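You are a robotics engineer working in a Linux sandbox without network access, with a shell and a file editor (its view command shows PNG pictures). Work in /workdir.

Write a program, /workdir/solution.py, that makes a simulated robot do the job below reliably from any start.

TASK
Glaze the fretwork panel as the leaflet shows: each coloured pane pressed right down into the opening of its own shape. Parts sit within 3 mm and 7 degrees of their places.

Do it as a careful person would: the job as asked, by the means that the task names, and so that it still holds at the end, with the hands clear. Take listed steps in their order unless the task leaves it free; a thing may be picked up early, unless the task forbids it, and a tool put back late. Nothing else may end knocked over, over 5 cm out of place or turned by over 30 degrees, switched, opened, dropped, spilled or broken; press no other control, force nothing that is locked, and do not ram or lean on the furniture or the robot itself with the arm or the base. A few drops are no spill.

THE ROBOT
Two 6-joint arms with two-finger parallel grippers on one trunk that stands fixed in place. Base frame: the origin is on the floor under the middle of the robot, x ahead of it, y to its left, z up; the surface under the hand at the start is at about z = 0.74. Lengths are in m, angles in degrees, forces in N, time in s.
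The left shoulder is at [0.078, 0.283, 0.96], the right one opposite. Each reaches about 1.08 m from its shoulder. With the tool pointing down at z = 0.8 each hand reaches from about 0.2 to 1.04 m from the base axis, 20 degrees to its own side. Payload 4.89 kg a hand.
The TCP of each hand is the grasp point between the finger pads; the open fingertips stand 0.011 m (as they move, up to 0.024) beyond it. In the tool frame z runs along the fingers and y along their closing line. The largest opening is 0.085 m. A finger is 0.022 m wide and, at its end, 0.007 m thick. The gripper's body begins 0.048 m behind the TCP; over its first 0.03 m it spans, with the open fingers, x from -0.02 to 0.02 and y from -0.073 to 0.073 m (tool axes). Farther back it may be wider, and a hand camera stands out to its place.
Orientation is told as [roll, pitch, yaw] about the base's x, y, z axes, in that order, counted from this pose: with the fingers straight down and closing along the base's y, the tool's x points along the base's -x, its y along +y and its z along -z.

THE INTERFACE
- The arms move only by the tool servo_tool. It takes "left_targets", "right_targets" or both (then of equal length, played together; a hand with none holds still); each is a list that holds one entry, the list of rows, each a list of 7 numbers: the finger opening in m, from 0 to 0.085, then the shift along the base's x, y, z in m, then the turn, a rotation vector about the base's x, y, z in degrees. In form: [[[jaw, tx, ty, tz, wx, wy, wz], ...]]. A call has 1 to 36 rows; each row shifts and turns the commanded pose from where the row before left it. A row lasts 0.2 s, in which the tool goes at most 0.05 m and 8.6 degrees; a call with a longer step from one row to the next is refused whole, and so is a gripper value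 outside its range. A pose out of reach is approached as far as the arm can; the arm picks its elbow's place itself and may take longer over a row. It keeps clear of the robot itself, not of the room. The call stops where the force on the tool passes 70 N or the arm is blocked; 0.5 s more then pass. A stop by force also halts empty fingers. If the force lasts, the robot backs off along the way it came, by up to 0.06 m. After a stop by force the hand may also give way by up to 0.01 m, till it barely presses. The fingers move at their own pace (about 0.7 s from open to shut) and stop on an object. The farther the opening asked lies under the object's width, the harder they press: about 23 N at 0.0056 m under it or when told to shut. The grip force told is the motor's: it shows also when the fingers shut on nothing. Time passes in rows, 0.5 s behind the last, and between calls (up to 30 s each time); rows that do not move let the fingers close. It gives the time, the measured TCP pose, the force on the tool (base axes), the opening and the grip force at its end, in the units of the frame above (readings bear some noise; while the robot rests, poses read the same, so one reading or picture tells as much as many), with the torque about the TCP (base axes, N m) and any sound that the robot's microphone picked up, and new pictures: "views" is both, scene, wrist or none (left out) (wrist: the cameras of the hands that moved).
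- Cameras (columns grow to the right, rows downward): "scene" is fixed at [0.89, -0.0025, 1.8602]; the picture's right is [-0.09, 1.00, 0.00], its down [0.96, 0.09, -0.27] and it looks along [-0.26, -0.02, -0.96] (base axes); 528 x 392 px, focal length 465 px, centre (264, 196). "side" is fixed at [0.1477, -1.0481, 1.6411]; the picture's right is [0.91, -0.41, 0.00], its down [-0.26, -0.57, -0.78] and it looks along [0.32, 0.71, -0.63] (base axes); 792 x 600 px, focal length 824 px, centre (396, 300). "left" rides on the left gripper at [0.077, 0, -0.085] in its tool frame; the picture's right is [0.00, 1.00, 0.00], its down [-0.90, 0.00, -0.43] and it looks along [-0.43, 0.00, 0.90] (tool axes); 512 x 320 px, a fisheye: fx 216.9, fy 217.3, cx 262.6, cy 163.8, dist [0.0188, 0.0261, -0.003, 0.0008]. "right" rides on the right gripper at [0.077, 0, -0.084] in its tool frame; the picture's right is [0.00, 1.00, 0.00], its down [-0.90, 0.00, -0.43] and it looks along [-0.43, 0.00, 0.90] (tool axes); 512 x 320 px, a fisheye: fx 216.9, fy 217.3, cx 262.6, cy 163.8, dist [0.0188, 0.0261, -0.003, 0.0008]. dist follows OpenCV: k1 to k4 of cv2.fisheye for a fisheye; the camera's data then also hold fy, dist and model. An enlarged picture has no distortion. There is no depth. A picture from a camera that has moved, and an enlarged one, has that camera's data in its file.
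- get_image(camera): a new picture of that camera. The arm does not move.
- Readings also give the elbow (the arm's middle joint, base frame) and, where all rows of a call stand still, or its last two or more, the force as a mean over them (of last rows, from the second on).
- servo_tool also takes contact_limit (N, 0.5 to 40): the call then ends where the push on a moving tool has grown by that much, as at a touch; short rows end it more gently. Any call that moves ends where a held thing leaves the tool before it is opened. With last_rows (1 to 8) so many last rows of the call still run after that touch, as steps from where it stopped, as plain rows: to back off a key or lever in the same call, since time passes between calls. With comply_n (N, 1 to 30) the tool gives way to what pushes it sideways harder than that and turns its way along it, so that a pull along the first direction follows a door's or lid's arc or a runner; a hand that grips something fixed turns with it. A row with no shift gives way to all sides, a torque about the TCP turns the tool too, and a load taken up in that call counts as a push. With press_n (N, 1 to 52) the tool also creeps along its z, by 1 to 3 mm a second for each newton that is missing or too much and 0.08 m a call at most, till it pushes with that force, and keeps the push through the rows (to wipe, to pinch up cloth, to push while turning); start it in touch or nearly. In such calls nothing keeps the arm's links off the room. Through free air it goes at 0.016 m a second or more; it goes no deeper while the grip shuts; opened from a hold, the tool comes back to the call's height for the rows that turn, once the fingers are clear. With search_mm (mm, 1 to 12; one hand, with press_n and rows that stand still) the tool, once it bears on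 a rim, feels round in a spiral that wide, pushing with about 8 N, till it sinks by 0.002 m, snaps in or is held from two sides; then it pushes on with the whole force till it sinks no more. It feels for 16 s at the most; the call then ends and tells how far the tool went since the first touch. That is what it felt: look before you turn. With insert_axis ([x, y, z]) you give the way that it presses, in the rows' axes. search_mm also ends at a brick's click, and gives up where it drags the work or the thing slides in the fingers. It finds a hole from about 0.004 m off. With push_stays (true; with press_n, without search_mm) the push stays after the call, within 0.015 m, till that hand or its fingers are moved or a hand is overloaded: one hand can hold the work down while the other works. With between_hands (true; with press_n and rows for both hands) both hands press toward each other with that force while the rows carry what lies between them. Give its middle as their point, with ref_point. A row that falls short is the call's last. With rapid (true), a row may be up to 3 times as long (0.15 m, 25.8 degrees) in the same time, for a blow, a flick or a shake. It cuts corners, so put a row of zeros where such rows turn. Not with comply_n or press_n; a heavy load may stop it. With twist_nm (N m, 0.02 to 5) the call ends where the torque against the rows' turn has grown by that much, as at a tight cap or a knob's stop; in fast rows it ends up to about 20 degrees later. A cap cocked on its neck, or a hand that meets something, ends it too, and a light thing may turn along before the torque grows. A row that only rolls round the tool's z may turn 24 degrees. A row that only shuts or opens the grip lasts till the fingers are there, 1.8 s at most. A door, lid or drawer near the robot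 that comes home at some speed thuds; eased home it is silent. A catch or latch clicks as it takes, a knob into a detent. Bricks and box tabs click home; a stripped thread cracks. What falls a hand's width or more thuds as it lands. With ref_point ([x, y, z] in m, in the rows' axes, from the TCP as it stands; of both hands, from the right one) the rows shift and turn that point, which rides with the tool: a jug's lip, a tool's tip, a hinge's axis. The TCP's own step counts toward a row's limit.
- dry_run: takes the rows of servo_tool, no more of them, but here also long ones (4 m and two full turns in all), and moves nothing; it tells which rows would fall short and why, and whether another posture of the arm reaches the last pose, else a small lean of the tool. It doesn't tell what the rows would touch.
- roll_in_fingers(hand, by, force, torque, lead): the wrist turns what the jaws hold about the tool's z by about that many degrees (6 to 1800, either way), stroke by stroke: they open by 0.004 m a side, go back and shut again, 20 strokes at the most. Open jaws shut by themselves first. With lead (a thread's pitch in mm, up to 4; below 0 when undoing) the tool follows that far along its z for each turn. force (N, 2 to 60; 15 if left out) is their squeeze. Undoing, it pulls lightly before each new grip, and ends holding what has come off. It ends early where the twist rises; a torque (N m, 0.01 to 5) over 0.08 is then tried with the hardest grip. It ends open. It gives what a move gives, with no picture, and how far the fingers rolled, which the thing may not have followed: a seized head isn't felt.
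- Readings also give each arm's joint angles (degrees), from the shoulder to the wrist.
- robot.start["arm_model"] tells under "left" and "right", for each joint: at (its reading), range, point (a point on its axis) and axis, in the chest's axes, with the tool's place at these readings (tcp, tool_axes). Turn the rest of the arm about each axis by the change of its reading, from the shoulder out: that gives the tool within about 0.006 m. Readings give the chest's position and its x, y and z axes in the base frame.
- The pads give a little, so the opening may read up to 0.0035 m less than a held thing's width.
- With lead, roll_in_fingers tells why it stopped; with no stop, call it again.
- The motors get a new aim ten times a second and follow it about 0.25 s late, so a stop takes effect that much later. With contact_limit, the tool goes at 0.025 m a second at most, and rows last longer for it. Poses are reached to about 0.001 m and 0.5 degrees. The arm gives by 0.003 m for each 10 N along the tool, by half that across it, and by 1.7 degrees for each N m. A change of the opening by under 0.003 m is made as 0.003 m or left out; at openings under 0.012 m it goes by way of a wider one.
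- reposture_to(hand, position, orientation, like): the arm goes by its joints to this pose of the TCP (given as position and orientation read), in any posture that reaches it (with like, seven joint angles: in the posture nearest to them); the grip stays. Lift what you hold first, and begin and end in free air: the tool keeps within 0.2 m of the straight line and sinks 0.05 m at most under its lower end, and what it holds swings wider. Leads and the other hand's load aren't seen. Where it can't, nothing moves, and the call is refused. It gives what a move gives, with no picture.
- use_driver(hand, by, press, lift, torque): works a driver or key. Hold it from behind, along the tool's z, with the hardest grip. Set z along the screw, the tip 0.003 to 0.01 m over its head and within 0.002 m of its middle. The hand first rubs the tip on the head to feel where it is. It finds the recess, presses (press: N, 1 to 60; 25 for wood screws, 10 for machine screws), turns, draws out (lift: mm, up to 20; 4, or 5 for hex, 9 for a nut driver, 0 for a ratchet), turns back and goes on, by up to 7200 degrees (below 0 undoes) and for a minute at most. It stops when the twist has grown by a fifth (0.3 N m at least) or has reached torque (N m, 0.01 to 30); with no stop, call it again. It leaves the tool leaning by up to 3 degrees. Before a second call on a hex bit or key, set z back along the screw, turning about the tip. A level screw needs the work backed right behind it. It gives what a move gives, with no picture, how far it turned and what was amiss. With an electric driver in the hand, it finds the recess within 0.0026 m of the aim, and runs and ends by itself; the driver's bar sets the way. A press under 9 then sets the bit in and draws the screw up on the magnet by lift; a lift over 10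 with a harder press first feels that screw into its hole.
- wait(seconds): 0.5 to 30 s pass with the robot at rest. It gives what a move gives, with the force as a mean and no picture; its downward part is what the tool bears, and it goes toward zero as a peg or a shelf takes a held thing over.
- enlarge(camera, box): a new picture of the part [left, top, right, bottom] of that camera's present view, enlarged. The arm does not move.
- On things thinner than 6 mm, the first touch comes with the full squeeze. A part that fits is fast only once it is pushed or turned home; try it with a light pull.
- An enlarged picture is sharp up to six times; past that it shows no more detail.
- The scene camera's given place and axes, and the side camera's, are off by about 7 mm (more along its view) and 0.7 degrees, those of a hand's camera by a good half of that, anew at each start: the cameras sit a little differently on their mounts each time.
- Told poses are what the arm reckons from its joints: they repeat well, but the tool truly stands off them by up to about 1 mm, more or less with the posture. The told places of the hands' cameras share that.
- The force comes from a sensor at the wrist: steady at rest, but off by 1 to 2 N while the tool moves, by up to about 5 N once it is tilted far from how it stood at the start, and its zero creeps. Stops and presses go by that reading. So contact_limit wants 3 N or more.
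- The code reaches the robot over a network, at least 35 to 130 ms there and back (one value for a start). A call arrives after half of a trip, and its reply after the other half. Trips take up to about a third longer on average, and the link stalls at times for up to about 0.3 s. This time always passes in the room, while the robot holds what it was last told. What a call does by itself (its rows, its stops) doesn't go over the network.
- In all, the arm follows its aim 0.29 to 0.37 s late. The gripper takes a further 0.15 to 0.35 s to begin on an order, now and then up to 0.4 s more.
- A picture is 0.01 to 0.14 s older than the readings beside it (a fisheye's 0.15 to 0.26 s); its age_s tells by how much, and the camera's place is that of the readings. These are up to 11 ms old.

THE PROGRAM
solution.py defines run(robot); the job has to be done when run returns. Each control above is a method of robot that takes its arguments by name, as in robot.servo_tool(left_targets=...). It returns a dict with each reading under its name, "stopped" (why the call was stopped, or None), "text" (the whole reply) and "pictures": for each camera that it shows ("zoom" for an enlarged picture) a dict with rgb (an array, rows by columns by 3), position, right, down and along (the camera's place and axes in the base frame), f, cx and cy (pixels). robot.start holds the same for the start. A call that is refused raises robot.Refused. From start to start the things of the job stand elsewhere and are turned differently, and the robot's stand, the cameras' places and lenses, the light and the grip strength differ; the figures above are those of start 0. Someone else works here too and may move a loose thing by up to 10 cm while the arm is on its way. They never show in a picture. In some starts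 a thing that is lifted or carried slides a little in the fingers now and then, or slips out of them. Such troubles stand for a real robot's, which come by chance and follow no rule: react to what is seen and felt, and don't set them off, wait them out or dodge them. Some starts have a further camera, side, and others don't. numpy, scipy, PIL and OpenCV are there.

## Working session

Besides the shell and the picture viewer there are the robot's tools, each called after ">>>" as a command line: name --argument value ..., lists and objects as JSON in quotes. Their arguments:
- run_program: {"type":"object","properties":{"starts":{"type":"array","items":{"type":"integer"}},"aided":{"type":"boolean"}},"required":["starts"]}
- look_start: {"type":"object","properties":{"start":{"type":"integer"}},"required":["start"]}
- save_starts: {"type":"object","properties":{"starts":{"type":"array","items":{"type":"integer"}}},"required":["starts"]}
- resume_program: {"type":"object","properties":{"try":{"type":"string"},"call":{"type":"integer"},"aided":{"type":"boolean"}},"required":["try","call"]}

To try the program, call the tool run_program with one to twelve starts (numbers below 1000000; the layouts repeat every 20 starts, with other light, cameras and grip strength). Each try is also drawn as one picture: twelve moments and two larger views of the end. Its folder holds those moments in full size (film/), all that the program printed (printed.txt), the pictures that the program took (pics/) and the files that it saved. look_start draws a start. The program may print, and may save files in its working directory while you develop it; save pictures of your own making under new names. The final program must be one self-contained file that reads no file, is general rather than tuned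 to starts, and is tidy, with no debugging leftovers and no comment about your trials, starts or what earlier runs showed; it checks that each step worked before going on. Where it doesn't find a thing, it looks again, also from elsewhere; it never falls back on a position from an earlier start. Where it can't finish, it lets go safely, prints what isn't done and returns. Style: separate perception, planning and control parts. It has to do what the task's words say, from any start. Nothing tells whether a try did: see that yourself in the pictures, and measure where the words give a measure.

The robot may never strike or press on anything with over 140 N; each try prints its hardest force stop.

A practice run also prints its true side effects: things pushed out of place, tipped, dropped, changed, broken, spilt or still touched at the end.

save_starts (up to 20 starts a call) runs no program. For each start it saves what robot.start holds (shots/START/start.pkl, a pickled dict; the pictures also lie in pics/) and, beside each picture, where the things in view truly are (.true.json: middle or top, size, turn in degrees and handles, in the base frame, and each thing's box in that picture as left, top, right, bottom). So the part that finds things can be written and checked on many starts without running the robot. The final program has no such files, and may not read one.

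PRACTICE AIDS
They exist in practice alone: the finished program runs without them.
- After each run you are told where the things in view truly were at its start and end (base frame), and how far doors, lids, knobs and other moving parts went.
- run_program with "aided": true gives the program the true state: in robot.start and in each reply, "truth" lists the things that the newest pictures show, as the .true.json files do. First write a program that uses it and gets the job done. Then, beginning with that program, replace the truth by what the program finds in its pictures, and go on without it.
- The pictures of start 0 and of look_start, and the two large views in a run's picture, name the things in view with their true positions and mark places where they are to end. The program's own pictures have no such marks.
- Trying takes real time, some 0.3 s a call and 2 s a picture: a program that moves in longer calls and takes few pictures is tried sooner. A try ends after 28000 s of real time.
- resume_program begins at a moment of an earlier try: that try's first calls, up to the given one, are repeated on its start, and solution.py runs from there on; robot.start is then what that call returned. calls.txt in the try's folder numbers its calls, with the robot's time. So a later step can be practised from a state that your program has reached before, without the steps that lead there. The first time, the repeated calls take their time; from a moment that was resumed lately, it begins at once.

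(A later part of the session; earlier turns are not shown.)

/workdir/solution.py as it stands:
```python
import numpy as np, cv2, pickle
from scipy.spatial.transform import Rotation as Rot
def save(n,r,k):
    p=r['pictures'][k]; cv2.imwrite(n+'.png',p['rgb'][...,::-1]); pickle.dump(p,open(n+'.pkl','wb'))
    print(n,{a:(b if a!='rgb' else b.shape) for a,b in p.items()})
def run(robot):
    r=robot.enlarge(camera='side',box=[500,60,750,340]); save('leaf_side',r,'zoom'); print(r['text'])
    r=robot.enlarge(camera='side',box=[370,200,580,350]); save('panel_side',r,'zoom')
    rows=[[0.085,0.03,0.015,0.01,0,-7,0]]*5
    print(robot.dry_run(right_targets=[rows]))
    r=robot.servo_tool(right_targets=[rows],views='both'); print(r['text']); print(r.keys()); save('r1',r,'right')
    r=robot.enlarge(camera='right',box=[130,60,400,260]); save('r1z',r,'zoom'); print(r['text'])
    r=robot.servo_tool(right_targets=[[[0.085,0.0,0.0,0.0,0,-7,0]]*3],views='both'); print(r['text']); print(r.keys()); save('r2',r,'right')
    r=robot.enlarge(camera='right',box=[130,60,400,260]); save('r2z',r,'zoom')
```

```bash
cd /workdir; ls -R runs/002_start0; cat runs/002_start0/printed.txt | head -70 | cut -c1-900; cat runs/002_start0/calls.txt
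```

```text
runs/002_start0:
calls.txt
film
film.png
leaf_side.pkl
leaf_side.png
panel_side.pkl
panel_side.png
pics
printed.txt
r1.pkl
r1.png
r1z.pkl
r1z.png
r2.pkl
r2.png
r2z.pkl
r2z.png
solution.py

runs/002_start0/film:
00_0s.png
01_0s.png
02_2s.png
03_2s.png
04_2s.png
05_2s.png
06_3s.png
07_3s.png
08_3s.png
09_3s.png
10_3s.png
11_3s.png

runs/002_start0/pics:
000_left.json
000_left.png
000_right.json
000_right.png
000_scene.json
000_scene.png
000_side.json
000_side.png
001_zoom.json
001_zoom.png
002_zoom.json
002_zoom.png
004_right.json
004_right.png
004_scene.json
004_scene.png
005_zoom.json
005_zoom.png
006_right.json
006_right.png
006_scene.json
006_scene.png
007_zoom.json
007_zoom.png
leaf_side {'position': array([ 0.1477, -1.0481,  1.6411]), 'right': array([ 0.9112, -0.4119,  0.    ]), 'down': array([-0.2589, -0.5727, -0.7778]), 'along': array([ 0.3204,  0.7088, -0.6285]), 'f': 1766.2, 'cx': -56.6, 'cy': 514.3, 'age_s': 0.109, 'rgb': (600, 792, 3)}
2.14 times; it has an f, cx and cy of its own
panel_side {'position': array([ 0.1477, -1.0481,  1.6411]), 'right': array([ 0.9112, -0.4119,  0.    ]), 'down': array([-0.2589, -0.5727, -0.7778]), 'along': array([ 0.3204,  0.7088, -0.6285]), 'f': 3108.6, 'cx': 98.1, 'cy': 394.3, 'age_s': 0.076, 'rgb': (600, 792, 3)}
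{'stopped': None, 'text': 'every row is in reach', 'every row is in reach': '', 'truth': [{'name': 'fretwork panel', 'centre': [0.745, -0.043, 0.752], 'size': [0.302, 0.242, 0.024], 'yaw': -91.0, 'tilt': 0, 'foot_top_z': [0.74, 0.764]}, {'name': 'blue pane', 'centre': [0.726, -0.262, 0.75], 'size': [0.072, 0.046, 0.02], 'yaw': -144.0, 'tilt': 0, 'foot_top_z': [0.74, 0.76]}, {'name': 'yellow pane', 'centre': [0.803, -0.374, 0.75], 'size': [0.06, 0.047, 0.02], 'yaw': 90.0, 'tilt': 0, 'foot_top_z': [0.74, 0.76]}, {'name': 'teal pane', 'centre': [0.527, -0.315, 0.75], 'size': [0.064, 0.04, 0.02], 'yaw': -52.0, 'tilt': 0, 'foot_top_z': [0.74, 0.76]}, {'name': 'pink pane', 'centre': [0.667, 0.321, 0.75], 'size': [0.035, 0.034, 0.02], 'yaw': -77.0, 'tilt': 0, 'foot_top_z': [0.74, 0.76]}, {'name': 'teal pane', 'centre': [0.695, -0.36, 0.75], 'size': [0.068, 0.055, 0.02], 'yaw': -84.0, 'tilt': 0,
time: 2.0
left_position: [0.5121, 0.3438, 1.0824]
left_orientation: [0.0, -0.1, 0.1]
left_wrist_force: [0.1, -0.2, 0.1]
left_wrist_torque: [0.03, 0.01, 0.0]
left_finger_gap: 0.0853
left_grasp_force: 0.0
left_joint angles: [-7.4, -6.7, 0.0, 105.2, 98.6, 90.0, -7.4]
left_elbow: [0.012, 0.407, 1.3821]
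right_position: [0.7, -0.0301, 1.115]
right_orientation: [-0.1, -35.0, -0.1]
right_wrist_force: [-0.5, -1.2, 0.2]
right_wrist_torque: [0.13, -0.07, 0.13]
right_finger_gap: 0.0853
right_grasp_force: 0.1
right_joint angles: [25.8, 21.6, 0.0, 82.5, 136.2, 104.6, 21.7]
right_elbow: [0.198, -0.346, 1.3551]
right joints allow a turn about the tool's z of: [150.0, -190.0]
chest position: [-0.0001, -0.0001, 0.96]
chest axes: [[1.0, 0.0001, 0.0], [-0.0001, 1.0, 0.0], [0.0, 0.0, 1.0]]
dict_keys(['stopped', 'text', 'time', 'left_position', 'left_orientation', 'left_wrist_force', 'left_wrist_torque', 'left_finger_gap', 'left_grasp_force', 'left_joint angles', 'left_elbow', 'right_position', 'right_orientation', 'right_wrist_force', 'right_wrist_torque', 'right_finger_gap', 'right_grasp_force', 'right_joint angles', 'right_elbow', "right joints allow a turn about the tool's z of", 'chest position', 'chest axes', 'truth', 'pictures'])
r1 {'position': array([ 0.588 , -0.0293,  1.1401]), 'right': array([ 2.1e-03,  1.0e+00, -1.0e-04]), 'down': array([ 0.4924, -0.0009,  0.8703]), 'along': array([ 0.8703, -0.0019, -0.4924]), 'f': 216.9, 'cx': 262.6, 'cy': 163.8, 'fy': 217.3, 'dist': array([ 0.0188,  0.0261, -0.003 ,  0.0008]), 'model': 'fisheye', 'age_s': 0.224, 'rgb': (320, 512, 3)}
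r1z {'position': array([ 0.588 , -0.0293,  1.1398]), 'right': array([ 1.8e-03,  1.0e+00, -1.0e-04]), 'down': array([ 4.916e-01, -8.000e-04,  8.708e-01]), 'along': array([ 0.8708, -0.0016, -0.4916]), 'f': 333.2, 'cx': 249.9, 'cy': 264.1, 'age_s': 0.227, 'rgb': (512, 512, 3)}
1.54 times; it has an f, cx and cy of its own
time: 3.4
left_position: [0.5121, 0.3439, 1.0823]
left_orientation: [-0.1, -0.1, 0.1]
left_wrist_force: [0.0, -0.3, 0.0]
left_wrist_torque: [0.04, 0.0, 0.0]
left_finger_gap: 0.0853
left_grasp_force: 0.0
left_joint angles: [-7.5, -6.7, 0.0, 105.2, 98.6, 89.9, -7.4]
left_elbow: [0.012, 0.407, 1.3821]
right_position: [0.7, -0.0302, 1.1154]
right_orientation: [0.4, -56.0, -0.2]
right_wrist_force: [0.7, -1.7, 0.0]
right_wrist_torque: [0.14, 0.04, 0.24]
right_finger_gap: 0.0853
right_grasp_force: 0.1
right_joint angles: [28.3, 22.5, 0.0, 95.0, 170.2, 112.9, 16.9]
right_elbow: [0.2001, -0.3371, 1.3531]
right joints allow a turn about the tool's z of: [150.0, -190.0]
chest position: [-0.0001, -0.0001, 0.96]
chest axes: [[1.0, 0.0, 0.0], [0.0, 1.0, 0.0], [0.0, 0.0, 1.0]]
dict_keys(['stopped', 'text', 'time', 'left_position', 'left_orientation', 'left_wrist_force', 'left_wrist_torque', 'left_finger_gap', 'left_grasp_force', 'left_joint angles', 'left_elbow', 'right_position', 'right_orientation', 'right_wrist_force', 'right_wrist_torque', 'right_finger_gap', 'right_grasp_force', 'right_joint angles', 'right_elbow', "right joints allow a turn about the tool's z of", 'chest position', 'chest axes', 'truth', 'pictures'])
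r2 {'position': array([ 0.5865, -0.0299,  1.0988]), 'right': array([-0.0033,  1.    ,  0.0051]), 'down': array([ 0.1478, -0.0045,  0.989 ]), 'along': array([ 0.989 ,  0.0041, -0.1478]), 'f': 216.9, 'cx': 262.6, 'cy': 163.8, 'fy': 217.3, 'dist': array([ 0.0188,  0.0261, -0.003 ,  0.0008]), 'model': 'fisheye', 'age_s': 0.213, 'rgb': (320, 512, 3)}
r2z {'position': array([ 0.5867, -0.0299,  1.0987]), 'right': array([-0.0031,  1.    ,  0.0048]), 'down': array([ 0.1477, -0.0043,  0.989 ]), 'along': array([ 0.9891,  0.0038, -0.1477]), 'f': 333.2, 'cx': 249.9, 'cy': 264.1, 'age_s': 0.216, 'rgb': (512, 512, 3)}
1 0.1 s enlarge
2 0.2 s enlarge
3 0.3 s dry_run
4 2.0 s servo_tool
5 2.0 s enlarge
6 3.4 s servo_tool
7 3.4 s enlarge
```

View /workdir/runs/002_start0/leaf_side.png

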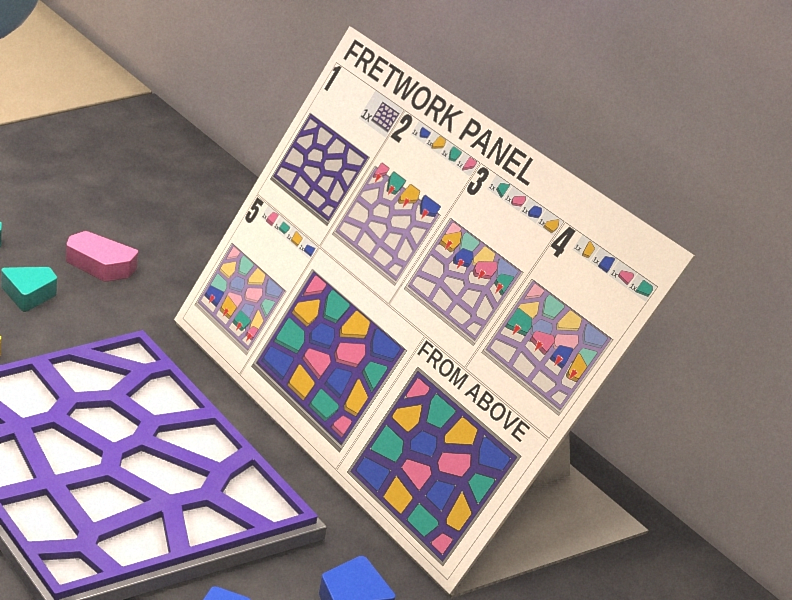

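View /workdir/runs/002_start0/panel_side.png

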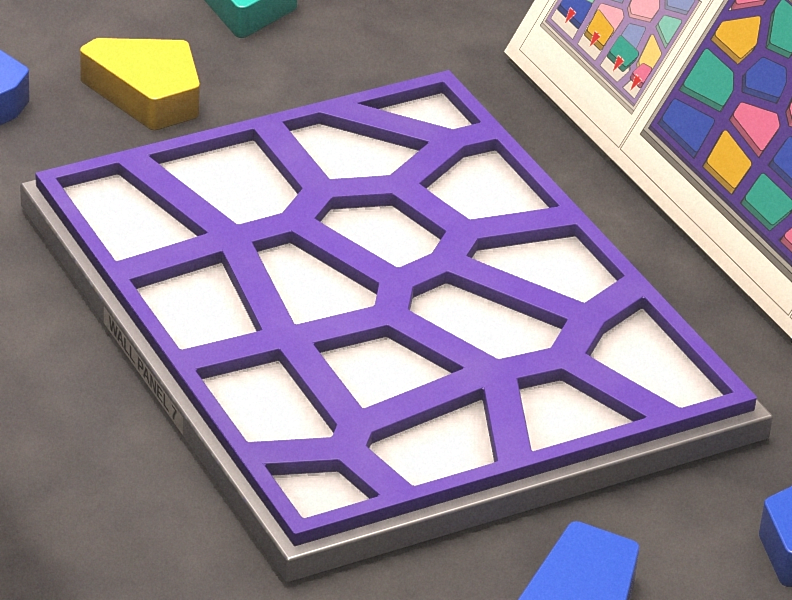

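View /workdir/runs/002_start0/r1z.png

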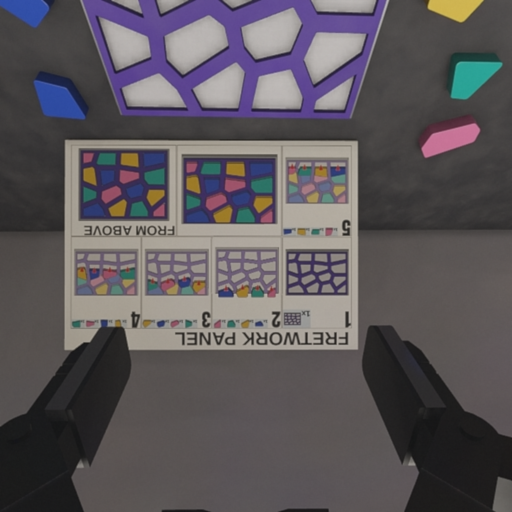

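```bash
cd /workdir; python3 -c "
import json,pickle,numpy as np
for i in range(20):
    th={}
    for c in ('scene','side','left','right'):
        for t in json.load(open(f'/workdir/shots/{i}/pics/000_{c}.true.json'))['things']:
            th[(t['name'],tuple(t['centre']))]=t
    d=pickle.load(open(f'shots/{i}/start.pkl','rb'))
    P=[t for t in th.values() if 'panel' in t['name']][0]
    ps=[t for t in th.values() if t['name'].endswith(' pane')]
    ch=np.array(d['chest position'])
    b={h:np.array(d['arm_model'][h]['point'][0])+ch for h in ('left','right')}
    r=[min(np.hypot(*(np.array(t['centre'])-b[h])[:2]) for h in b) for t in ps]
    a=np.radians(P['yaw']);R=np.array([[np.cos(a),-np.sin(a)],[np.sin(a),np.cos(a)]])
    cs=np.array([[sx*.11,sy*.085] for sx in(-1,1) for sy in (-1,1)])@R.T+P['centre'][:2]
    sig=hash(tuple(sorted((t['name'],tuple(t['size'])) for t in ps)))%1000
    C=np.array([t['centre'][:2] for t in ps]); D=np.linalg.norm(C[:,None]-C[None],axis=2)+np.eye(len(C))
    print(i,ch,b['left'],sig,np.round(sorted(r)[-3:],3),'min',round(min(r),2),'panel',{h:round(np.linalg.norm(cs-b[h][:2],axis=1).max(),3) for h in b},'mind',D.min().round(3),d['left_position'],d['right_position'],d['left_orientation'],d['right_orientation'],d['left_joint angles'],d['right_joint angles'])
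    print('    ',{c:(p['rgb'].shape,p['f'],np.round(p['position'],2).tolist()) for c,p in d['pictures'].items()})
"
```

```text
0 [-1.0e-04 -1.0e-04  9.6e-01] [0.0599 0.4199 0.96  ] 768 [0.781 0.798 0.86 ] min 0.48 panel {'left': np.float64(0.959), 'right': np.float64(0.912)} mind 0.086 [0.5121, 0.3439, 1.0823] [0.5504, -0.1055, 1.0649] [0.0, -0.1, 0.1] [0.0, 0.0, 0.0] [-7.5, -6.7, 0.0, 105.2, 98.6, 89.9, -7.4] [19.4, 11.0, 0.0, 89.3, 100.4, 90.0, 19.4]
     {'scene': ((392, 528, 3), 465.3, [0.89, -0.0, 1.86]), 'right': ((320, 512, 3), 216.9, [0.47, -0.1, 1.15]), 'left': ((320, 512, 3), 216.9, [0.44, 0.34, 1.17]), 'side': ((600, 792, 3), 824.2, [0.15, -1.05, 1.64])}
1 [-1.000e-04 -1.000e-04  9.601e-01] [0.0599 0.4199 0.9601] 768 [0.676 0.709 0.746] min 0.35 panel {'left': np.float64(0.833), 'right': np.float64(0.901)} mind 0.093 [0.5772, 0.4102, 1.0093] [0.5515, -0.0984, 1.0504] [0.0, 0.0, 0.0] [0.0, 0.0, 0.0] [-13.9, 4.2, 0.0, 105.6, 109.8, 90.0, -13.9] [20.0, 12.1, 0.0, 90.2, 102.3, 90.0, 20.0]
     {'scene': ((392, 528, 3), 427.8, [0.36, 0.11, 1.9]), 'right': ((320, 512, 3), 216.9, [0.48, -0.1, 1.13]), 'left': ((320, 512, 3), 216.9, [0.5, 0.41, 1.09]), 'side': ((600, 792, 3), 540.2, [0.86, 0.53, 1.69])}
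2 [2.000e-04 1.000e-04 9.601e-01] [0.0602 0.4201 0.9601] 768 [0.875 0.882 0.949] min 0.55 panel {'left': np.float64(1.035), 'right': np.float64(0.876)} mind 0.083 [0.6542, 0.2044, 1.0513] [0.5882, -0.3455, 0.9931] [0.0, 0.0, 0.0] [0.0, 0.0, 0.0] [7.7, 18.1, 0.0, 82.3, 100.4, 90.0, 7.7] [-6.5, 7.1, 0.0, 104.9, 112.0, 90.0, -6.6]
     {'scene': ((392, 528, 3), 387.0, [0.47, -0.38, 1.81]), 'right': ((320, 512, 3), 216.9, [0.51, -0.34, 1.08]), 'left': ((320, 512, 3), 216.9, [0.58, 0.2, 1.14]), 'side': ((600, 792, 3), 594.1, [0.98, -0.91, 1.4])}
3 [-2.000e-04  2.000e-04  9.601e-01] [0.0598 0.4202 0.9601] 768 [0.822 0.838 0.885] min 0.49 panel {'left': np.float64(0.94), 'right': np.float64(0.96)} mind 0.084 [0.5875, 0.4658, 1.0644] [0.5511, -0.1013, 0.9943] [0.0, -0.1, 0.0] [0.0, 0.1, 0.0] [-19.6, 3.7, 0.0, 97.7, 101.5, 90.0, -19.6] [19.8, 13.9, 0.0, 96.3, 110.2, 90.0, 19.7]
     {'scene': ((392, 528, 3), 451.0, [0.35, 0.26, 1.83]), 'right': ((320, 512, 3), 216.9, [0.47, -0.1, 1.08]), 'left': ((320, 512, 3), 216.9, [0.51, 0.47, 1.15]), 'side': ((600, 792, 3), 620.6, [0.52, -0.72, 1.54])}
4 [ 2.000e-04 -1.000e-04  9.601e-01] [0.0602 0.4199 0.9601] 768 [0.738 0.74  0.741] min 0.42 panel {'left': np.float64(0.888), 'right': np.float64(0.84)} mind 0.084 [0.665, 0.3864, 1.0517] [0.5331, -0.1733, 1.0762] [0.0, 0.0, -0.1] [0.0, -0.1, 0.0] [-9.6, 14.5, 0.0, 86.9, 101.4, 90.0, -9.7] [13.0, 4.0, 0.0, 95.7, 99.8, 90.0, 12.9]
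     {'scene': ((392, 528, 3), 418.4, [0.35, 0.21, 1.87]), 'right': ((320, 512, 3), 216.9, [0.46, -0.17, 1.16]), 'left': ((320, 512, 3), 216.9, [0.59, 0.39, 1.14]), 'side': ((600, 792, 3), 760.6, [0.94, -0.72, 2.01])}
5 [-1.0e-04 -2.0e-04  9.6e-01] [0.0599 0.4198 0.96  ] 768 [0.825 0.871 0.902] min 0.46 panel {'left': np.float64(1.054), 'right': np.float64(0.898)} mind 0.092 [0.6341, 0.2195, 1.0525] [0.632, -0.3096, 0.9973] [0.0, 0.0, 0.0] [-0.1, 0.0, 0.1] [6.6, 14.8, 0.0, 86.4, 101.2, 90.0, 6.6] [-2.3, 13.4, 0.0, 96.7, 110.1, 90.1, -2.4]
     {'scene': ((392, 528, 3), 538.5, [0.26, -0.43, 2.21]), 'right': ((320, 512, 3), 216.9, [0.56, -0.31, 1.08]), 'left': ((320, 512, 3), 216.9, [0.56, 0.22, 1.14]), 'side': ((600, 792, 3), 824.2, [-0.06, -1.11, 1.61])}
6 [ 1.0e-04 -0.0e+00  9.6e-01] [0.0601 0.42   0.96  ] 768 [0.909 0.91  0.972] min 0.63 panel {'left': np.float64(1.028), 'right': np.float64(1.028)} mind 0.096 [0.4995, 0.2536, 1.0807] [0.6202, -0.1933, 1.0508] [0.0, 0.1, -0.1] [0.0, 0.1, 0.0] [4.2, -4.9, 0.0, 103.8, 98.8, 90.0, 4.1] [9.2, 14.4, 0.0, 87.2, 101.5, 90.0, 9.2]
     {'scene': ((392, 528, 3), 521.4, [0.53, -0.1, 1.85]), 'right': ((320, 512, 3), 216.9, [0.54, -0.19, 1.14]), 'left': ((320, 512, 3), 216.9, [0.42, 0.25, 1.16]), 'side': ((600, 792, 3), 567.1, [0.57, 0.6, 1.68])}
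7 [-0.0e+00 -1.0e-04  9.6e-01] [0.06   0.4199 0.96  ] 768 [0.867 0.902 0.907] min 0.53 panel {'left': np.float64(1.017), 'right': np.float64(0.9)} mind 0.084 [0.5813, 0.3216, 1.0235] [0.5882, -0.2306, 1.0444] [-0.2, 0.0, 0.0] [0.0, 0.0, 0.0] [-4.0, 5.3, 0.0, 102.2, 107.5, 89.8, -4.0] [5.9, 8.7, 0.0, 95.1, 103.8, 90.0, 5.9]
     {'scene': ((392, 528, 3), 452.7, [0.46, 0.17, 1.8]), 'right': ((320, 512, 3), 216.9, [0.51, -0.23, 1.13]), 'left': ((320, 512, 3), 216.9, [0.5, 0.32, 1.11]), 'side': ((600, 792, 3), 824.2, [0.15, -1.1, 1.55])}
8 [0.000e+00 1.000e-04 9.599e-01] [0.06   0.4201 0.9599] 768 [0.68  0.684 0.698] min 0.38 panel {'left': np.float64(0.797), 'right': np.float64(0.866)} mind 0.095 [0.5397, 0.4127, 0.9829] [0.5596, -0.032, 1.0586] [0.0, 0.1, 0.0] [0.0, -0.1, 0.1] [-15.4, 0.4, 0.0, 113.7, 114.0, 90.0, -15.3] [25.6, 18.0, 0.0, 81.4, 99.5, 90.0, 25.6]
     {'scene': ((392, 528, 3), 538.5, [0.93, 0.08, 2.16]), 'right': ((320, 512, 3), 216.9, [0.48, -0.03, 1.14]), 'left': ((320, 512, 3), 216.9, [0.46, 0.41, 1.07]), 'side': ((600, 792, 3), 824.2, [0.1, -1.0, 1.54])}
9 [-0.000e+00 -1.000e-04  9.601e-01] [0.06   0.4199 0.9601] 768 [0.847 0.875 0.927] min 0.51 panel {'left': np.float64(0.933), 'right': np.float64(0.998)} mind 0.086 [0.533, 0.3556, 1.0334] [0.5413, -0.1462, 1.0808] [0.0, 0.0, 0.0] [0.0, -0.1, -0.1] [-8.5, -2.5, 0.0, 108.6, 106.2, 90.0, -8.6] [15.7, 6.7, 0.0, 92.1, 98.8, 90.1, 15.7]
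     {'scene': ((392, 528, 3), 421.1, [0.47, 0.34, 1.86]), 'right': ((320, 512, 3), 216.9, [0.46, -0.15, 1.17]), 'left': ((320, 512, 3), 216.9, [0.46, 0.36, 1.12]), 'side': ((600, 792, 3), 824.2, [0.68, 1.2, 1.69])}
10 [ 0.000e+00 -2.000e-04  9.599e-01] [0.06   0.4198 0.9599] 768 [0.832 0.838 0.915] min 0.45 panel {'left': np.float64(0.924), 'right': np.float64(0.813)} mind 0.099 [0.5624, 0.2712, 1.0637] [0.5271, -0.1908, 0.9836] [0.0, 0.0, 0.0] [0.1, -0.1, 0.0] [1.7, 3.0, 0.0, 98.5, 101.6, 90.0, 1.7] [11.2, 5.9, 0.0, 107.8, 113.8, 89.9, 11.2]
     {'scene': ((392, 528, 3), 419.9, [0.43, -0.37, 1.87]), 'right': ((320, 512, 3), 216.9, [0.45, -0.19, 1.07]), 'left': ((320, 512, 3), 216.9, [0.49, 0.27, 1.15]), 'side': ((600, 792, 3), 577.5, [0.98, 0.37, 1.73])}
11 [0.0e+00 1.0e-04 9.6e-01] [0.06   0.4201 0.96  ] 768 [0.864 0.884 0.921] min 0.5 panel {'left': np.float64(1.038), 'right': np.float64(0.886)} mind 0.087 [0.6059, 0.2316, 1.0654] [0.6659, -0.2535, 1.0091] [0.0, 0.0, 0.0] [0.0, 0.0, 0.0] [5.6, 10.3, 0.0, 90.1, 100.4, 90.0, 5.6] [3.1, 18.9, 0.0, 87.5, 106.4, 90.0, 3.1]
     {'scene': ((392, 528, 3), 538.5, [0.21, -0.01, 2.21]), 'right': ((320, 512, 3), 216.9, [0.59, -0.25, 1.09]), 'left': ((320, 512, 3), 216.9, [0.53, 0.23, 1.15]), 'side': ((600, 792, 3), 824.2, [0.04, -1.16, 1.57])}
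12 [ 0.   -0.    0.96] [0.06 0.42 0.96] 768 [0.735 0.739 0.797] min 0.44 panel {'left': np.float64(0.924), 'right': np.float64(0.797)} mind 0.079 [0.6753, 0.366, 1.0543] [0.6031, -0.23, 1.0276] [0.0, 0.0, 0.1] [-0.1, 0.0, -0.1] [-7.5, 16.1, 0.0, 84.5, 100.5, 90.0, -7.5] [5.9, 11.2, 0.0, 94.7, 105.9, 90.1, 6.0]
     {'scene': ((392, 528, 3), 444.0, [0.38, 0.07, 1.91]), 'right': ((320, 512, 3), 216.9, [0.53, -0.23, 1.11]), 'left': ((320, 512, 3), 216.9, [0.6, 0.37, 1.14]), 'side': ((600, 792, 3), 824.2, [-0.25, -0.95, 1.62])}
13 [1.0e-04 1.0e-04 9.6e-01] [0.0601 0.4201 0.96  ] 768 [0.729 0.743 0.817] min 0.42 panel {'left': np.float64(0.883), 'right': np.float64(0.815)} mind 0.083 [0.5214, 0.2937, 0.981] [0.5479, -0.1199, 1.0088] [0.0, 0.0, 0.0] [0.0, 0.0, 0.0] [-1.0, 0.3, 0.0, 114.1, 114.4, 90.0, -1.0] [18.1, 11.6, 0.0, 97.1, 108.7, 90.0, 18.1]
     {'scene': ((392, 528, 3), 335.9, [0.57, -0.13, 1.86]), 'right': ((320, 512, 3), 216.9, [0.47, -0.12, 1.09]), 'left': ((320, 512, 3), 216.9, [0.44, 0.29, 1.07]), 'side': ((600, 792, 3), 680.8, [0.23, -0.79, 1.38])}
14 [-1.000e-04  1.000e-04  9.601e-01] [0.0599 0.4201 0.9601] 768 [0.878 0.881 0.943] min 0.58 panel {'left': np.float64(0.984), 'right': np.float64(0.953)} mind 0.085 [0.515, 0.2224, 1.09] [0.582, -0.2197, 1.0349] [0.1, 0.1, 0.1] [0.0, 0.0, 0.0] [7.8, -1.4, 0.0, 99.1, 97.6, 90.0, 7.9] [7.1, 8.7, 0.0, 96.5, 105.3, 90.0, 7.1]
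     {'scene': ((392, 528, 3), 361.0, [0.81, -0.11, 1.9]), 'right': ((320, 512, 3), 216.9, [0.5, -0.22, 1.12]), 'left': ((320, 512, 3), 216.9, [0.44, 0.22, 1.17]), 'side': ((600, 792, 3), 824.2, [0.08, -0.87, 2.32])}
15 [0.000e+00 1.000e-04 9.599e-01] [0.06   0.4201 0.9599] 768 [0.688 0.699 0.742] min 0.34 panel {'left': np.float64(0.861), 'right': np.float64(0.745)} mind 0.086 [0.6153, 0.395, 1.0466] [0.536, -0.1621, 1.0011] [0.0, 0.0, 0.0] [0.0, 0.1, 0.1] [-11.4, 7.9, 0.0, 95.7, 103.7, 90.0, -11.4] [14.1, 7.8, 0.0, 102.8, 110.5, 90.0, 14.0]
     {'scene': ((392, 528, 3), 538.5, [0.2, -0.07, 2.22]), 'right': ((320, 512, 3), 216.9, [0.46, -0.16, 1.09]), 'left': ((320, 512, 3), 216.9, [0.54, 0.39, 1.13]), 'side': ((600, 792, 3), 731.5, [0.16, 0.72, 1.4])}
16 [ 0.0e+00 -2.0e-04  9.6e-01] [0.06   0.4198 0.96  ] 768 [0.774 0.78  0.804] min 0.41 panel {'left': np.float64(0.957), 'right': np.float64(0.845)} mind 0.077 [0.5699, 0.2209, 0.9976] [0.5195, -0.2106, 1.0528] [0.0, 0.0, 0.1] [0.0, 0.0, -0.1] [7.2, 8.8, 0.0, 102.2, 111.0, 90.0, 7.2] [9.1, 0.7, 0.0, 102.6, 103.3, 90.0, 9.2]
     {'scene': ((392, 528, 3), 538.5, [0.13, -1.07, 1.76]), 'right': ((320, 512, 3), 216.9, [0.44, -0.21, 1.14]), 'left': ((320, 512, 3), 216.9, [0.49, 0.22, 1.08]), 'side': ((600, 792, 3), 566.3, [0.84, -0.79, 1.59])}
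17 [1.000e-04 1.000e-04 9.601e-01] [0.0601 0.4201 0.9601] 768 [0.811 0.832 0.893] min 0.49 panel {'left': np.float64(0.973), 'right': np.float64(0.882)} mind 0.096 [0.5246, 0.1974, 1.0847] [0.6642, -0.2802, 1.0659] [0.0, 0.0, 0.0] [0.0, 0.1, 0.0] [10.5, 1.3, 0.0, 97.2, 98.5, 90.0, 10.5] [0.5, 16.2, 0.0, 82.6, 98.7, 90.0, 0.5]
     {'scene': ((392, 528, 3), 375.4, [0.69, 0.26, 1.84]), 'right': ((320, 512, 3), 216.9, [0.59, -0.28, 1.15]), 'left': ((320, 512, 3), 216.9, [0.45, 0.2, 1.17]), 'side': ((600, 792, 3), 824.2, [0.24, -0.37, 2.17])}
18 [0.0e+00 1.0e-04 9.6e-01] [0.06   0.4201 0.96  ] 768 [0.853 0.893 0.93 ] min 0.5 panel {'left': np.float64(1.043), 'right': np.float64(0.886)} mind 0.102 [0.582, 0.2609, 1.0144] [0.5373, -0.2901, 1.0282] [0.0, 0.0, 0.0] [0.0, 0.0, 0.0] [2.7, 7.7, 0.0, 100.8, 108.6, 90.0, 2.7] [-0.5, 0.2, 0.0, 106.8, 107.0, 90.0, -0.5]
     {'scene': ((392, 528, 3), 507.1, [0.43, -0.31, 1.89]), 'right': ((320, 512, 3), 216.9, [0.46, -0.29, 1.11]), 'left': ((320, 512, 3), 216.9, [0.5, 0.26, 1.1]), 'side': ((600, 792, 3), 540.8, [0.96, -0.85, 1.57])}
19 [ 1.000e-04 -2.000e-04  9.599e-01] [0.0601 0.4198 0.9599] 768 [0.831 0.839 0.885] min 0.52 panel {'left': np.float64(1.014), 'right': np.float64(0.965)} mind 0.083 [0.641, 0.4016, 1.0793] [0.7018, -0.2013, 0.9858] [0.0, 0.0, 0.0] [0.0, 0.0, 0.0] [-11.5, 10.5, 0.0, 87.8, 98.3, 90.0, -11.5] [7.4, 26.4, 0.0, 80.3, 106.7, 90.0, 7.4]
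     {'scene': ((392, 528, 3), 406.5, [0.5, 0.04, 1.85]), 'right': ((320, 512, 3), 216.9, [0.63, -0.2, 1.07]), 'left': ((320, 512, 3), 216.9, [0.56, 0.4, 1.16]), 'side': ((600, 792, 3), 546.4, [0.95, 0.58, 1.6])}
```

```bash
cd /workdir; cat > dev/lib0.py <<'EOF'
import numpy as np, cv2, pickle
from scipy.spatial.transform import Rotation as Rot
R0=np.diag([-1.,1,-1])
def rot(yaw=0,pitch=0,roll=0):
    return Rot.from_euler('z',yaw,degrees=True).as_matrix()@Rot.from_euler('y',pitch,degrees=True).as_matrix()@Rot.from_euler('x',roll,degrees=True).as_matrix()@R0
class Arm:
    def __init__(s,robot,h):
        s.robot=robot;s.h=h;s.r=robot.start;s.jaw=0.085
    def pose(s):
        o=s.r[s.h+'_orientation']; return np.array(s.r[s.h+'_position']),rot(o[2],o[1],o[0])
    def rows(s,rows,**k):
        s.r=s.robot.servo_tool(**{s.h+'_targets':[rows]},**k); return s.r
    def move(s,p,R=None,jaw=None,step=0.045,settle=2,**k):
        if jaw is not None: s.jaw=jaw
        p0,Rc=s.pose()
        if R is None: R=Rc
        d=np.array(p)-p0; w=Rot.from_matrix(R@Rc.T).as_rotvec(degrees=True)
        n=int(max(1,np.ceil(np.linalg.norm(d)/step),np.ceil(np.linalg.norm(w)/8)))
        rows=[[s.jaw,*(d/n),*(w/n)]]*n+[[s.jaw,0,0,0,0,0,0]]*settle
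        rows=[[float(x) for x in r] for r in rows]
        for i in range(0,len(rows),36): s.rows(rows[i:i+36],**k)
        s.log('move',p)
        return s.r
    def log(s,tag,p=None):
        r=s.r;h=s.h
        print(tag,None if p is None else np.round(p,4),'t',r['time'],r[h+'_position'],r[h+'_orientation'],'F',r[h+'_wrist_force'],'gap',r[h+'_finger_gap'],r[h+'_grasp_force'],r[h+'_joint angles'],r['stopped'],[l for l in r['text'].split('\n') if not l.startswith(('left','right','chest','time'))])
    def zoom(s,name,box,cam=None):
        r=s.robot.enlarge(camera=cam or s.h,box=[int(b) for b in box]); p=dict(r['pictures']['zoom']); p['tool']=s.pose(); p['gap']=s.r[s.h+'_finger_gap']
        cv2.imwrite(name+'.png',p['rgb'][...,::-1]); pickle.dump(p,open(name+'.pkl','wb')); print(name,box,p['f'],p['cx'],p['cy'],p['rgb'].shape); return p
    def full(s,name,cam=None):
        r=s.robot.get_image(camera=cam or s.h); p=dict(r['pictures'][cam or s.h]); p['tool']=s.pose(); p['gap']=s.r[s.h+'_finger_gap']
        cv2.imwrite(name+'.png',p['rgb'][...,::-1]); pickle.dump(p,open(name+'.pkl','wb')); return p
    def look(s,target,h,yaw,pitch,ahead=0):
        R=rot(yaw,pitch); al=R@np.array([-0.4308,0,0.9025]); cam=np.array(target)-al*h
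        return s.move(cam-R@np.array([0.077,0,-0.0845]),R,settle=3)
EOF
cat dev/lib0.py > solution.py; cat >> solution.py <<'EOF'
def run(robot):
    L=Arm(robot,'left'); A=Arm(robot,'right')
    L.move([0.45,0.5,1.05])
    c=np.array([0.614,0.056,0.764])
    A.r=L.r
    k=0
    for yaw,pitch,h in [(0,25,0.27),(0,0,0.27),(90,0,0.3),(170,0,0.3),(80,20,0.3),(0,0,0.32),(-90,0,0.3)]:
        A.look(c,h,yaw,pitch)
        A.full(f'f{k}')
        A.zoom(f'a{k}',[150,50,374,274]); 
        if k in(0,1,2,3,6):
          for j,(x,y) in enumerate([(150,50),(262,50),(150,150),(262,150)]):
            A.zoom(f'b{k}_{j}',[x,y,x+115,y+115])
        k+=1
    A.look(c,0.3,0,0)
    A.look([0.86,0.07,0.87],0.3,0,-30)
    A.full('leaf')
    A.zoom('leafz',[130,30,390,290])
    for j,(x,y) in enumerate([(150,60),(262,60),(150,150),(262,150)]):
        A.zoom(f'leaf{j}',[x,y,x+115,y+115])
EOF
```

```text
(no output)
```

>>> run_program --starts '[8]' --aided true

```text
start 8: the program ran to its end; ended at 32 s after 50 calls; force stops 0; side effects: none; picture: runs/003_start8/film.png
truly, at the start (base frame, m): fretwork panel middle [0.614, 0.056, 0.752], turned -87.0 degrees; blue pane middle [0.619, -0.162, 0.75], turned -143.0 degrees; yellow pane middle [0.733, -0.299, 0.75], turned -73.0 degrees; teal pane middle [0.524, -0.255, 0.75], turned -76.0 degrees; pink pane middle [0.412, 0.267, 0.75], turned -108.0 degrees; teal pane middle [0.633, -0.256, 0.75], turned -83.0 degrees; pink pane middle [0.468, 0.502, 0.75], turned -69.0 degrees; blue pane middle [0.718, -0.188, 0.75], turned -13.0 degrees; yellow pane middle [0.531, -0.374, 0.75], turned -145.0 degrees; yellow pane middle [0.511, 0.287, 0.75], turned -69.0 degrees; blue pane middle [0.633, 0.377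, 0.75], turned -69.0 degrees; pink pane middle [0.728, 0.366, 0.75], turned -131.0 degrees; teal pane middle [0.722, 0.266, 0.75], turned -75.0 degrees; pink pane middle [0.642, -0.354, 0.75], turned -1.0 degrees; teal pane middle [0.681, 0.475, 0.75], turned 100.0 degrees; yellow pane middle [0.62, 0.273, 0.75], turned -111.0 degrees
truly, at the end (base frame, m): fretwork panel middle [0.614, 0.056, 0.752], turned -87.0 degrees; blue pane middle [0.619, -0.162, 0.75], turned -143.0 degrees; yellow pane middle [0.733, -0.299, 0.75], turned -73.0 degrees; teal pane middle [0.524, -0.255, 0.75], turned -76.0 degrees; pink pane middle [0.412, 0.267, 0.75], turned -108.0 degrees; teal pane middle [0.633, -0.256, 0.75], turned -83.0 degrees; pink pane middle [0.468, 0.502, 0.75], turned -69.0 degrees; blue pane middle [0.718, -0.188, 0.75], turned -13.0 degrees; yellow pane middle [0.531, -0.374, 0.75], turned -145.0 degrees; yellow pane middle [0.511, 0.287, 0.75], turned -69.0 degrees; blue pane middle [0.633, 0.377, 0.75], turned -69.0 degrees; pink pane middle [0.728, 0.366, 0.75], turned -131.0 degrees; teal pane middle [0.722, 0.266, 0.75], turned -75.0 degrees; pink pane middle [0.642, -0.354, 0.75], turned -1.0 degrees; teal pane middle [0.681, 0.475, 0.75], turned 100.0 degrees; yellow pane middle [0.62, 0.273, 0.75], turned -111.0 degrees
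b1_2 [150, 150, 265, 265] 821.8 502.1 59.0 (512, 512, 3)
b1_3 [262, 150, 377, 265] 818.1 2.1 59.2 (512, 512, 3)
move [0.614  0.0038 0.9502] t 10.5 [0.6142, 0.0031, 0.9508] [0.1, -0.3, 89.9] F [-0.5, 0.3, -0.2] gap 0.0851 0.1 [26.2, 30.5, 0.0, 79.5, 109.9, 89.7, -63.7] None []
a2 [150, 50, 374, 274] 412.8 257.5 260.8 (512, 512, 3)
b2_0 [150, 50, 265, 165] 805.0 502.3 506.9 (512, 512, 3)
b2_1 [262, 50, 377, 165] 801.5 2.1 506.4 (512, 512, 3)
b2_2 [150, 150, 265, 265] 821.8 502.1 59.0 (512, 512, 3)
b2_3 [262, 150, 377, 265] 818.1 2.1 59.2 (512, 512, 3)
move [0.6654 0.0469 0.9502] t 14.3 [0.6658, 0.0474, 0.9508] [0.2, -0.1, 170.1] F [-0.3, 0.0, -0.3] gap 0.0851 0.0 [27.6, 40.0, 0.0, 63.6, 103.5, 90.1, -142.5] None []
a3 [150, 50, 374, 274] 412.8 257.5 260.8 (512, 512, 3)
b3_0 [150, 50, 265, 165] 805.0 502.3 506.9 (512, 512, 3)
b3_1 [262, 50, 377, 165] 801.5 2.1 506.4 (512, 512, 3)
b3_2 [150, 150, 265, 265] 821.8 502.1 59.0 (512, 512, 3)
b3_3 [262, 150, 377, 265] 818.1 2.1 59.2 (512, 512, 3)
move [0.6165 0.0704 0.9569] t 18.4 [0.6164, 0.07, 0.9568] [-0.2, 20.0, 80.2] F [-0.2, 0.8, -0.3] gap 0.0851 0.0 [35.6, 46.8, 0.0, 49.4, 81.8, 104.1, -42.9] None []
a4 [150, 50, 374, 274] 412.8 257.5 260.8 (512, 512, 3)
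move [0.5531 0.056  0.9683] t 21.9 [0.5523, 0.0558, 0.9677] [0.2, 0.1, -0.1] F [-0.2, -0.2, 0.1] gap 0.0851 0.0 [32.7, 28.0, 0.0, 80.7, 108.7, 89.8, 32.7] None []
a5 [150, 50, 374, 274] 412.8 257.5 260.8 (512, 512, 3)
move [0.614  0.1082 0.9502] t 25.7 [0.6138, 0.1086, 0.9496] [-0.1, 0.0, -89.7] F [-0.4, -0.5, -0.2] gap 0.0851 0.0 [33.6, 40.1, 0.0, 63.7, 103.7, 90.0, 123.3] None []
a6 [150, 50, 374, 274] 412.8 257.5 260.8 (512, 512, 3)
b6_0 [150, 50, 265, 165] 805.0 502.3 506.9 (512, 512, 3)
b6_1 [262, 50, 377, 165] 801.5 2.1 506.4 (512, 512, 3)
b6_2 [150, 150, 265, 265] 821.8 502.1 59.0 (512, 512, 3)
b6_3 [262, 150, 377, 265] 818.1 2.1 59.2 (512, 512, 3)
move [0.5618 0.056  0.9502] t 29.9 [0.5622, 0.0558, 0.9509] [-0.2, -0.2, -0.5] F [0.4, -0.1, 0.1] gap 0.0851 0.1 [32.4, 29.8, 0.0, 80.5, 110.3, 90.2, 32.9] None []
move [0.7216 0.07   1.0052] t 31.9 [0.7213, 0.0699, 1.0054] [0.0, -29.6, 0.1] F [-0.8, -0.5, 0.9] gap 0.0851 0.0 [31.5, 37.2, 0.0, 71.6, 134.7, 104.9, 28.0] None []
leafz [130, 30, 390, 290] 330.2 262.4 265.3 (512, 512, 3)
leaf0 [150, 60, 265, 175] 818.8 502.1 464.0 (512, 512, 3)
leaf1 [262, 60, 377, 175] 815.2 2.1 463.7 (512, 512, 3)
leaf2 [150, 150, 265, 265] 821.8 502.1 59.0 (512, 512, 3)
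leaf3 [262, 150, 377, 265] 818.1 2.1 59.2 (512, 512, 3)
```

```bash
cd /workdir; cat > dev/mont.py <<'EOF'
import sys,cv2,numpy as np
out=sys.argv[1]; nc=int(sys.argv[2]); s=float(sys.argv[3])
ims=[]
for f in sys.argv[4:]:
    im=cv2.resize(cv2.imread(f),None,fx=s,fy=s,interpolation=cv2.INTER_AREA if s<1 else cv2.INTER_CUBIC)
    cv2.putText(im,f.split('/')[-1][:-4],(3,14),0,0.5,(0,255,255),1); ims.append(im)
h=max(im.shape[0] for im in ims); w=max(im.shape[1] for im in ims)
ims=[cv2.copyMakeBorder(im,0,h-im.shape[0],0,w-im.shape[1],0) for im in ims]
while len(ims)%nc: ims.append(np.zeros_like(ims[0]))
cv2.imwrite(out,np.vstack([np.hstack(ims[i:i+nc]) for i in range(0,len(ims),nc)]))
EOF
cd runs/003_start8; python3 ../../dev/mont.py ../../dev/m.png 3 1 a0.png a1.png a3.png b0_0.png b1_3.png f1.png;  python3 ../../dev/mont.py ../../dev/m2.png 2 1.4 leaf[0-3].png; python3 -c "
import cv2; im=cv2.imread('../../dev/m2.png'); cv2.imwrite('../../dev/m2.png',im[::-1,::-1])"
```

```text
(no output)
```

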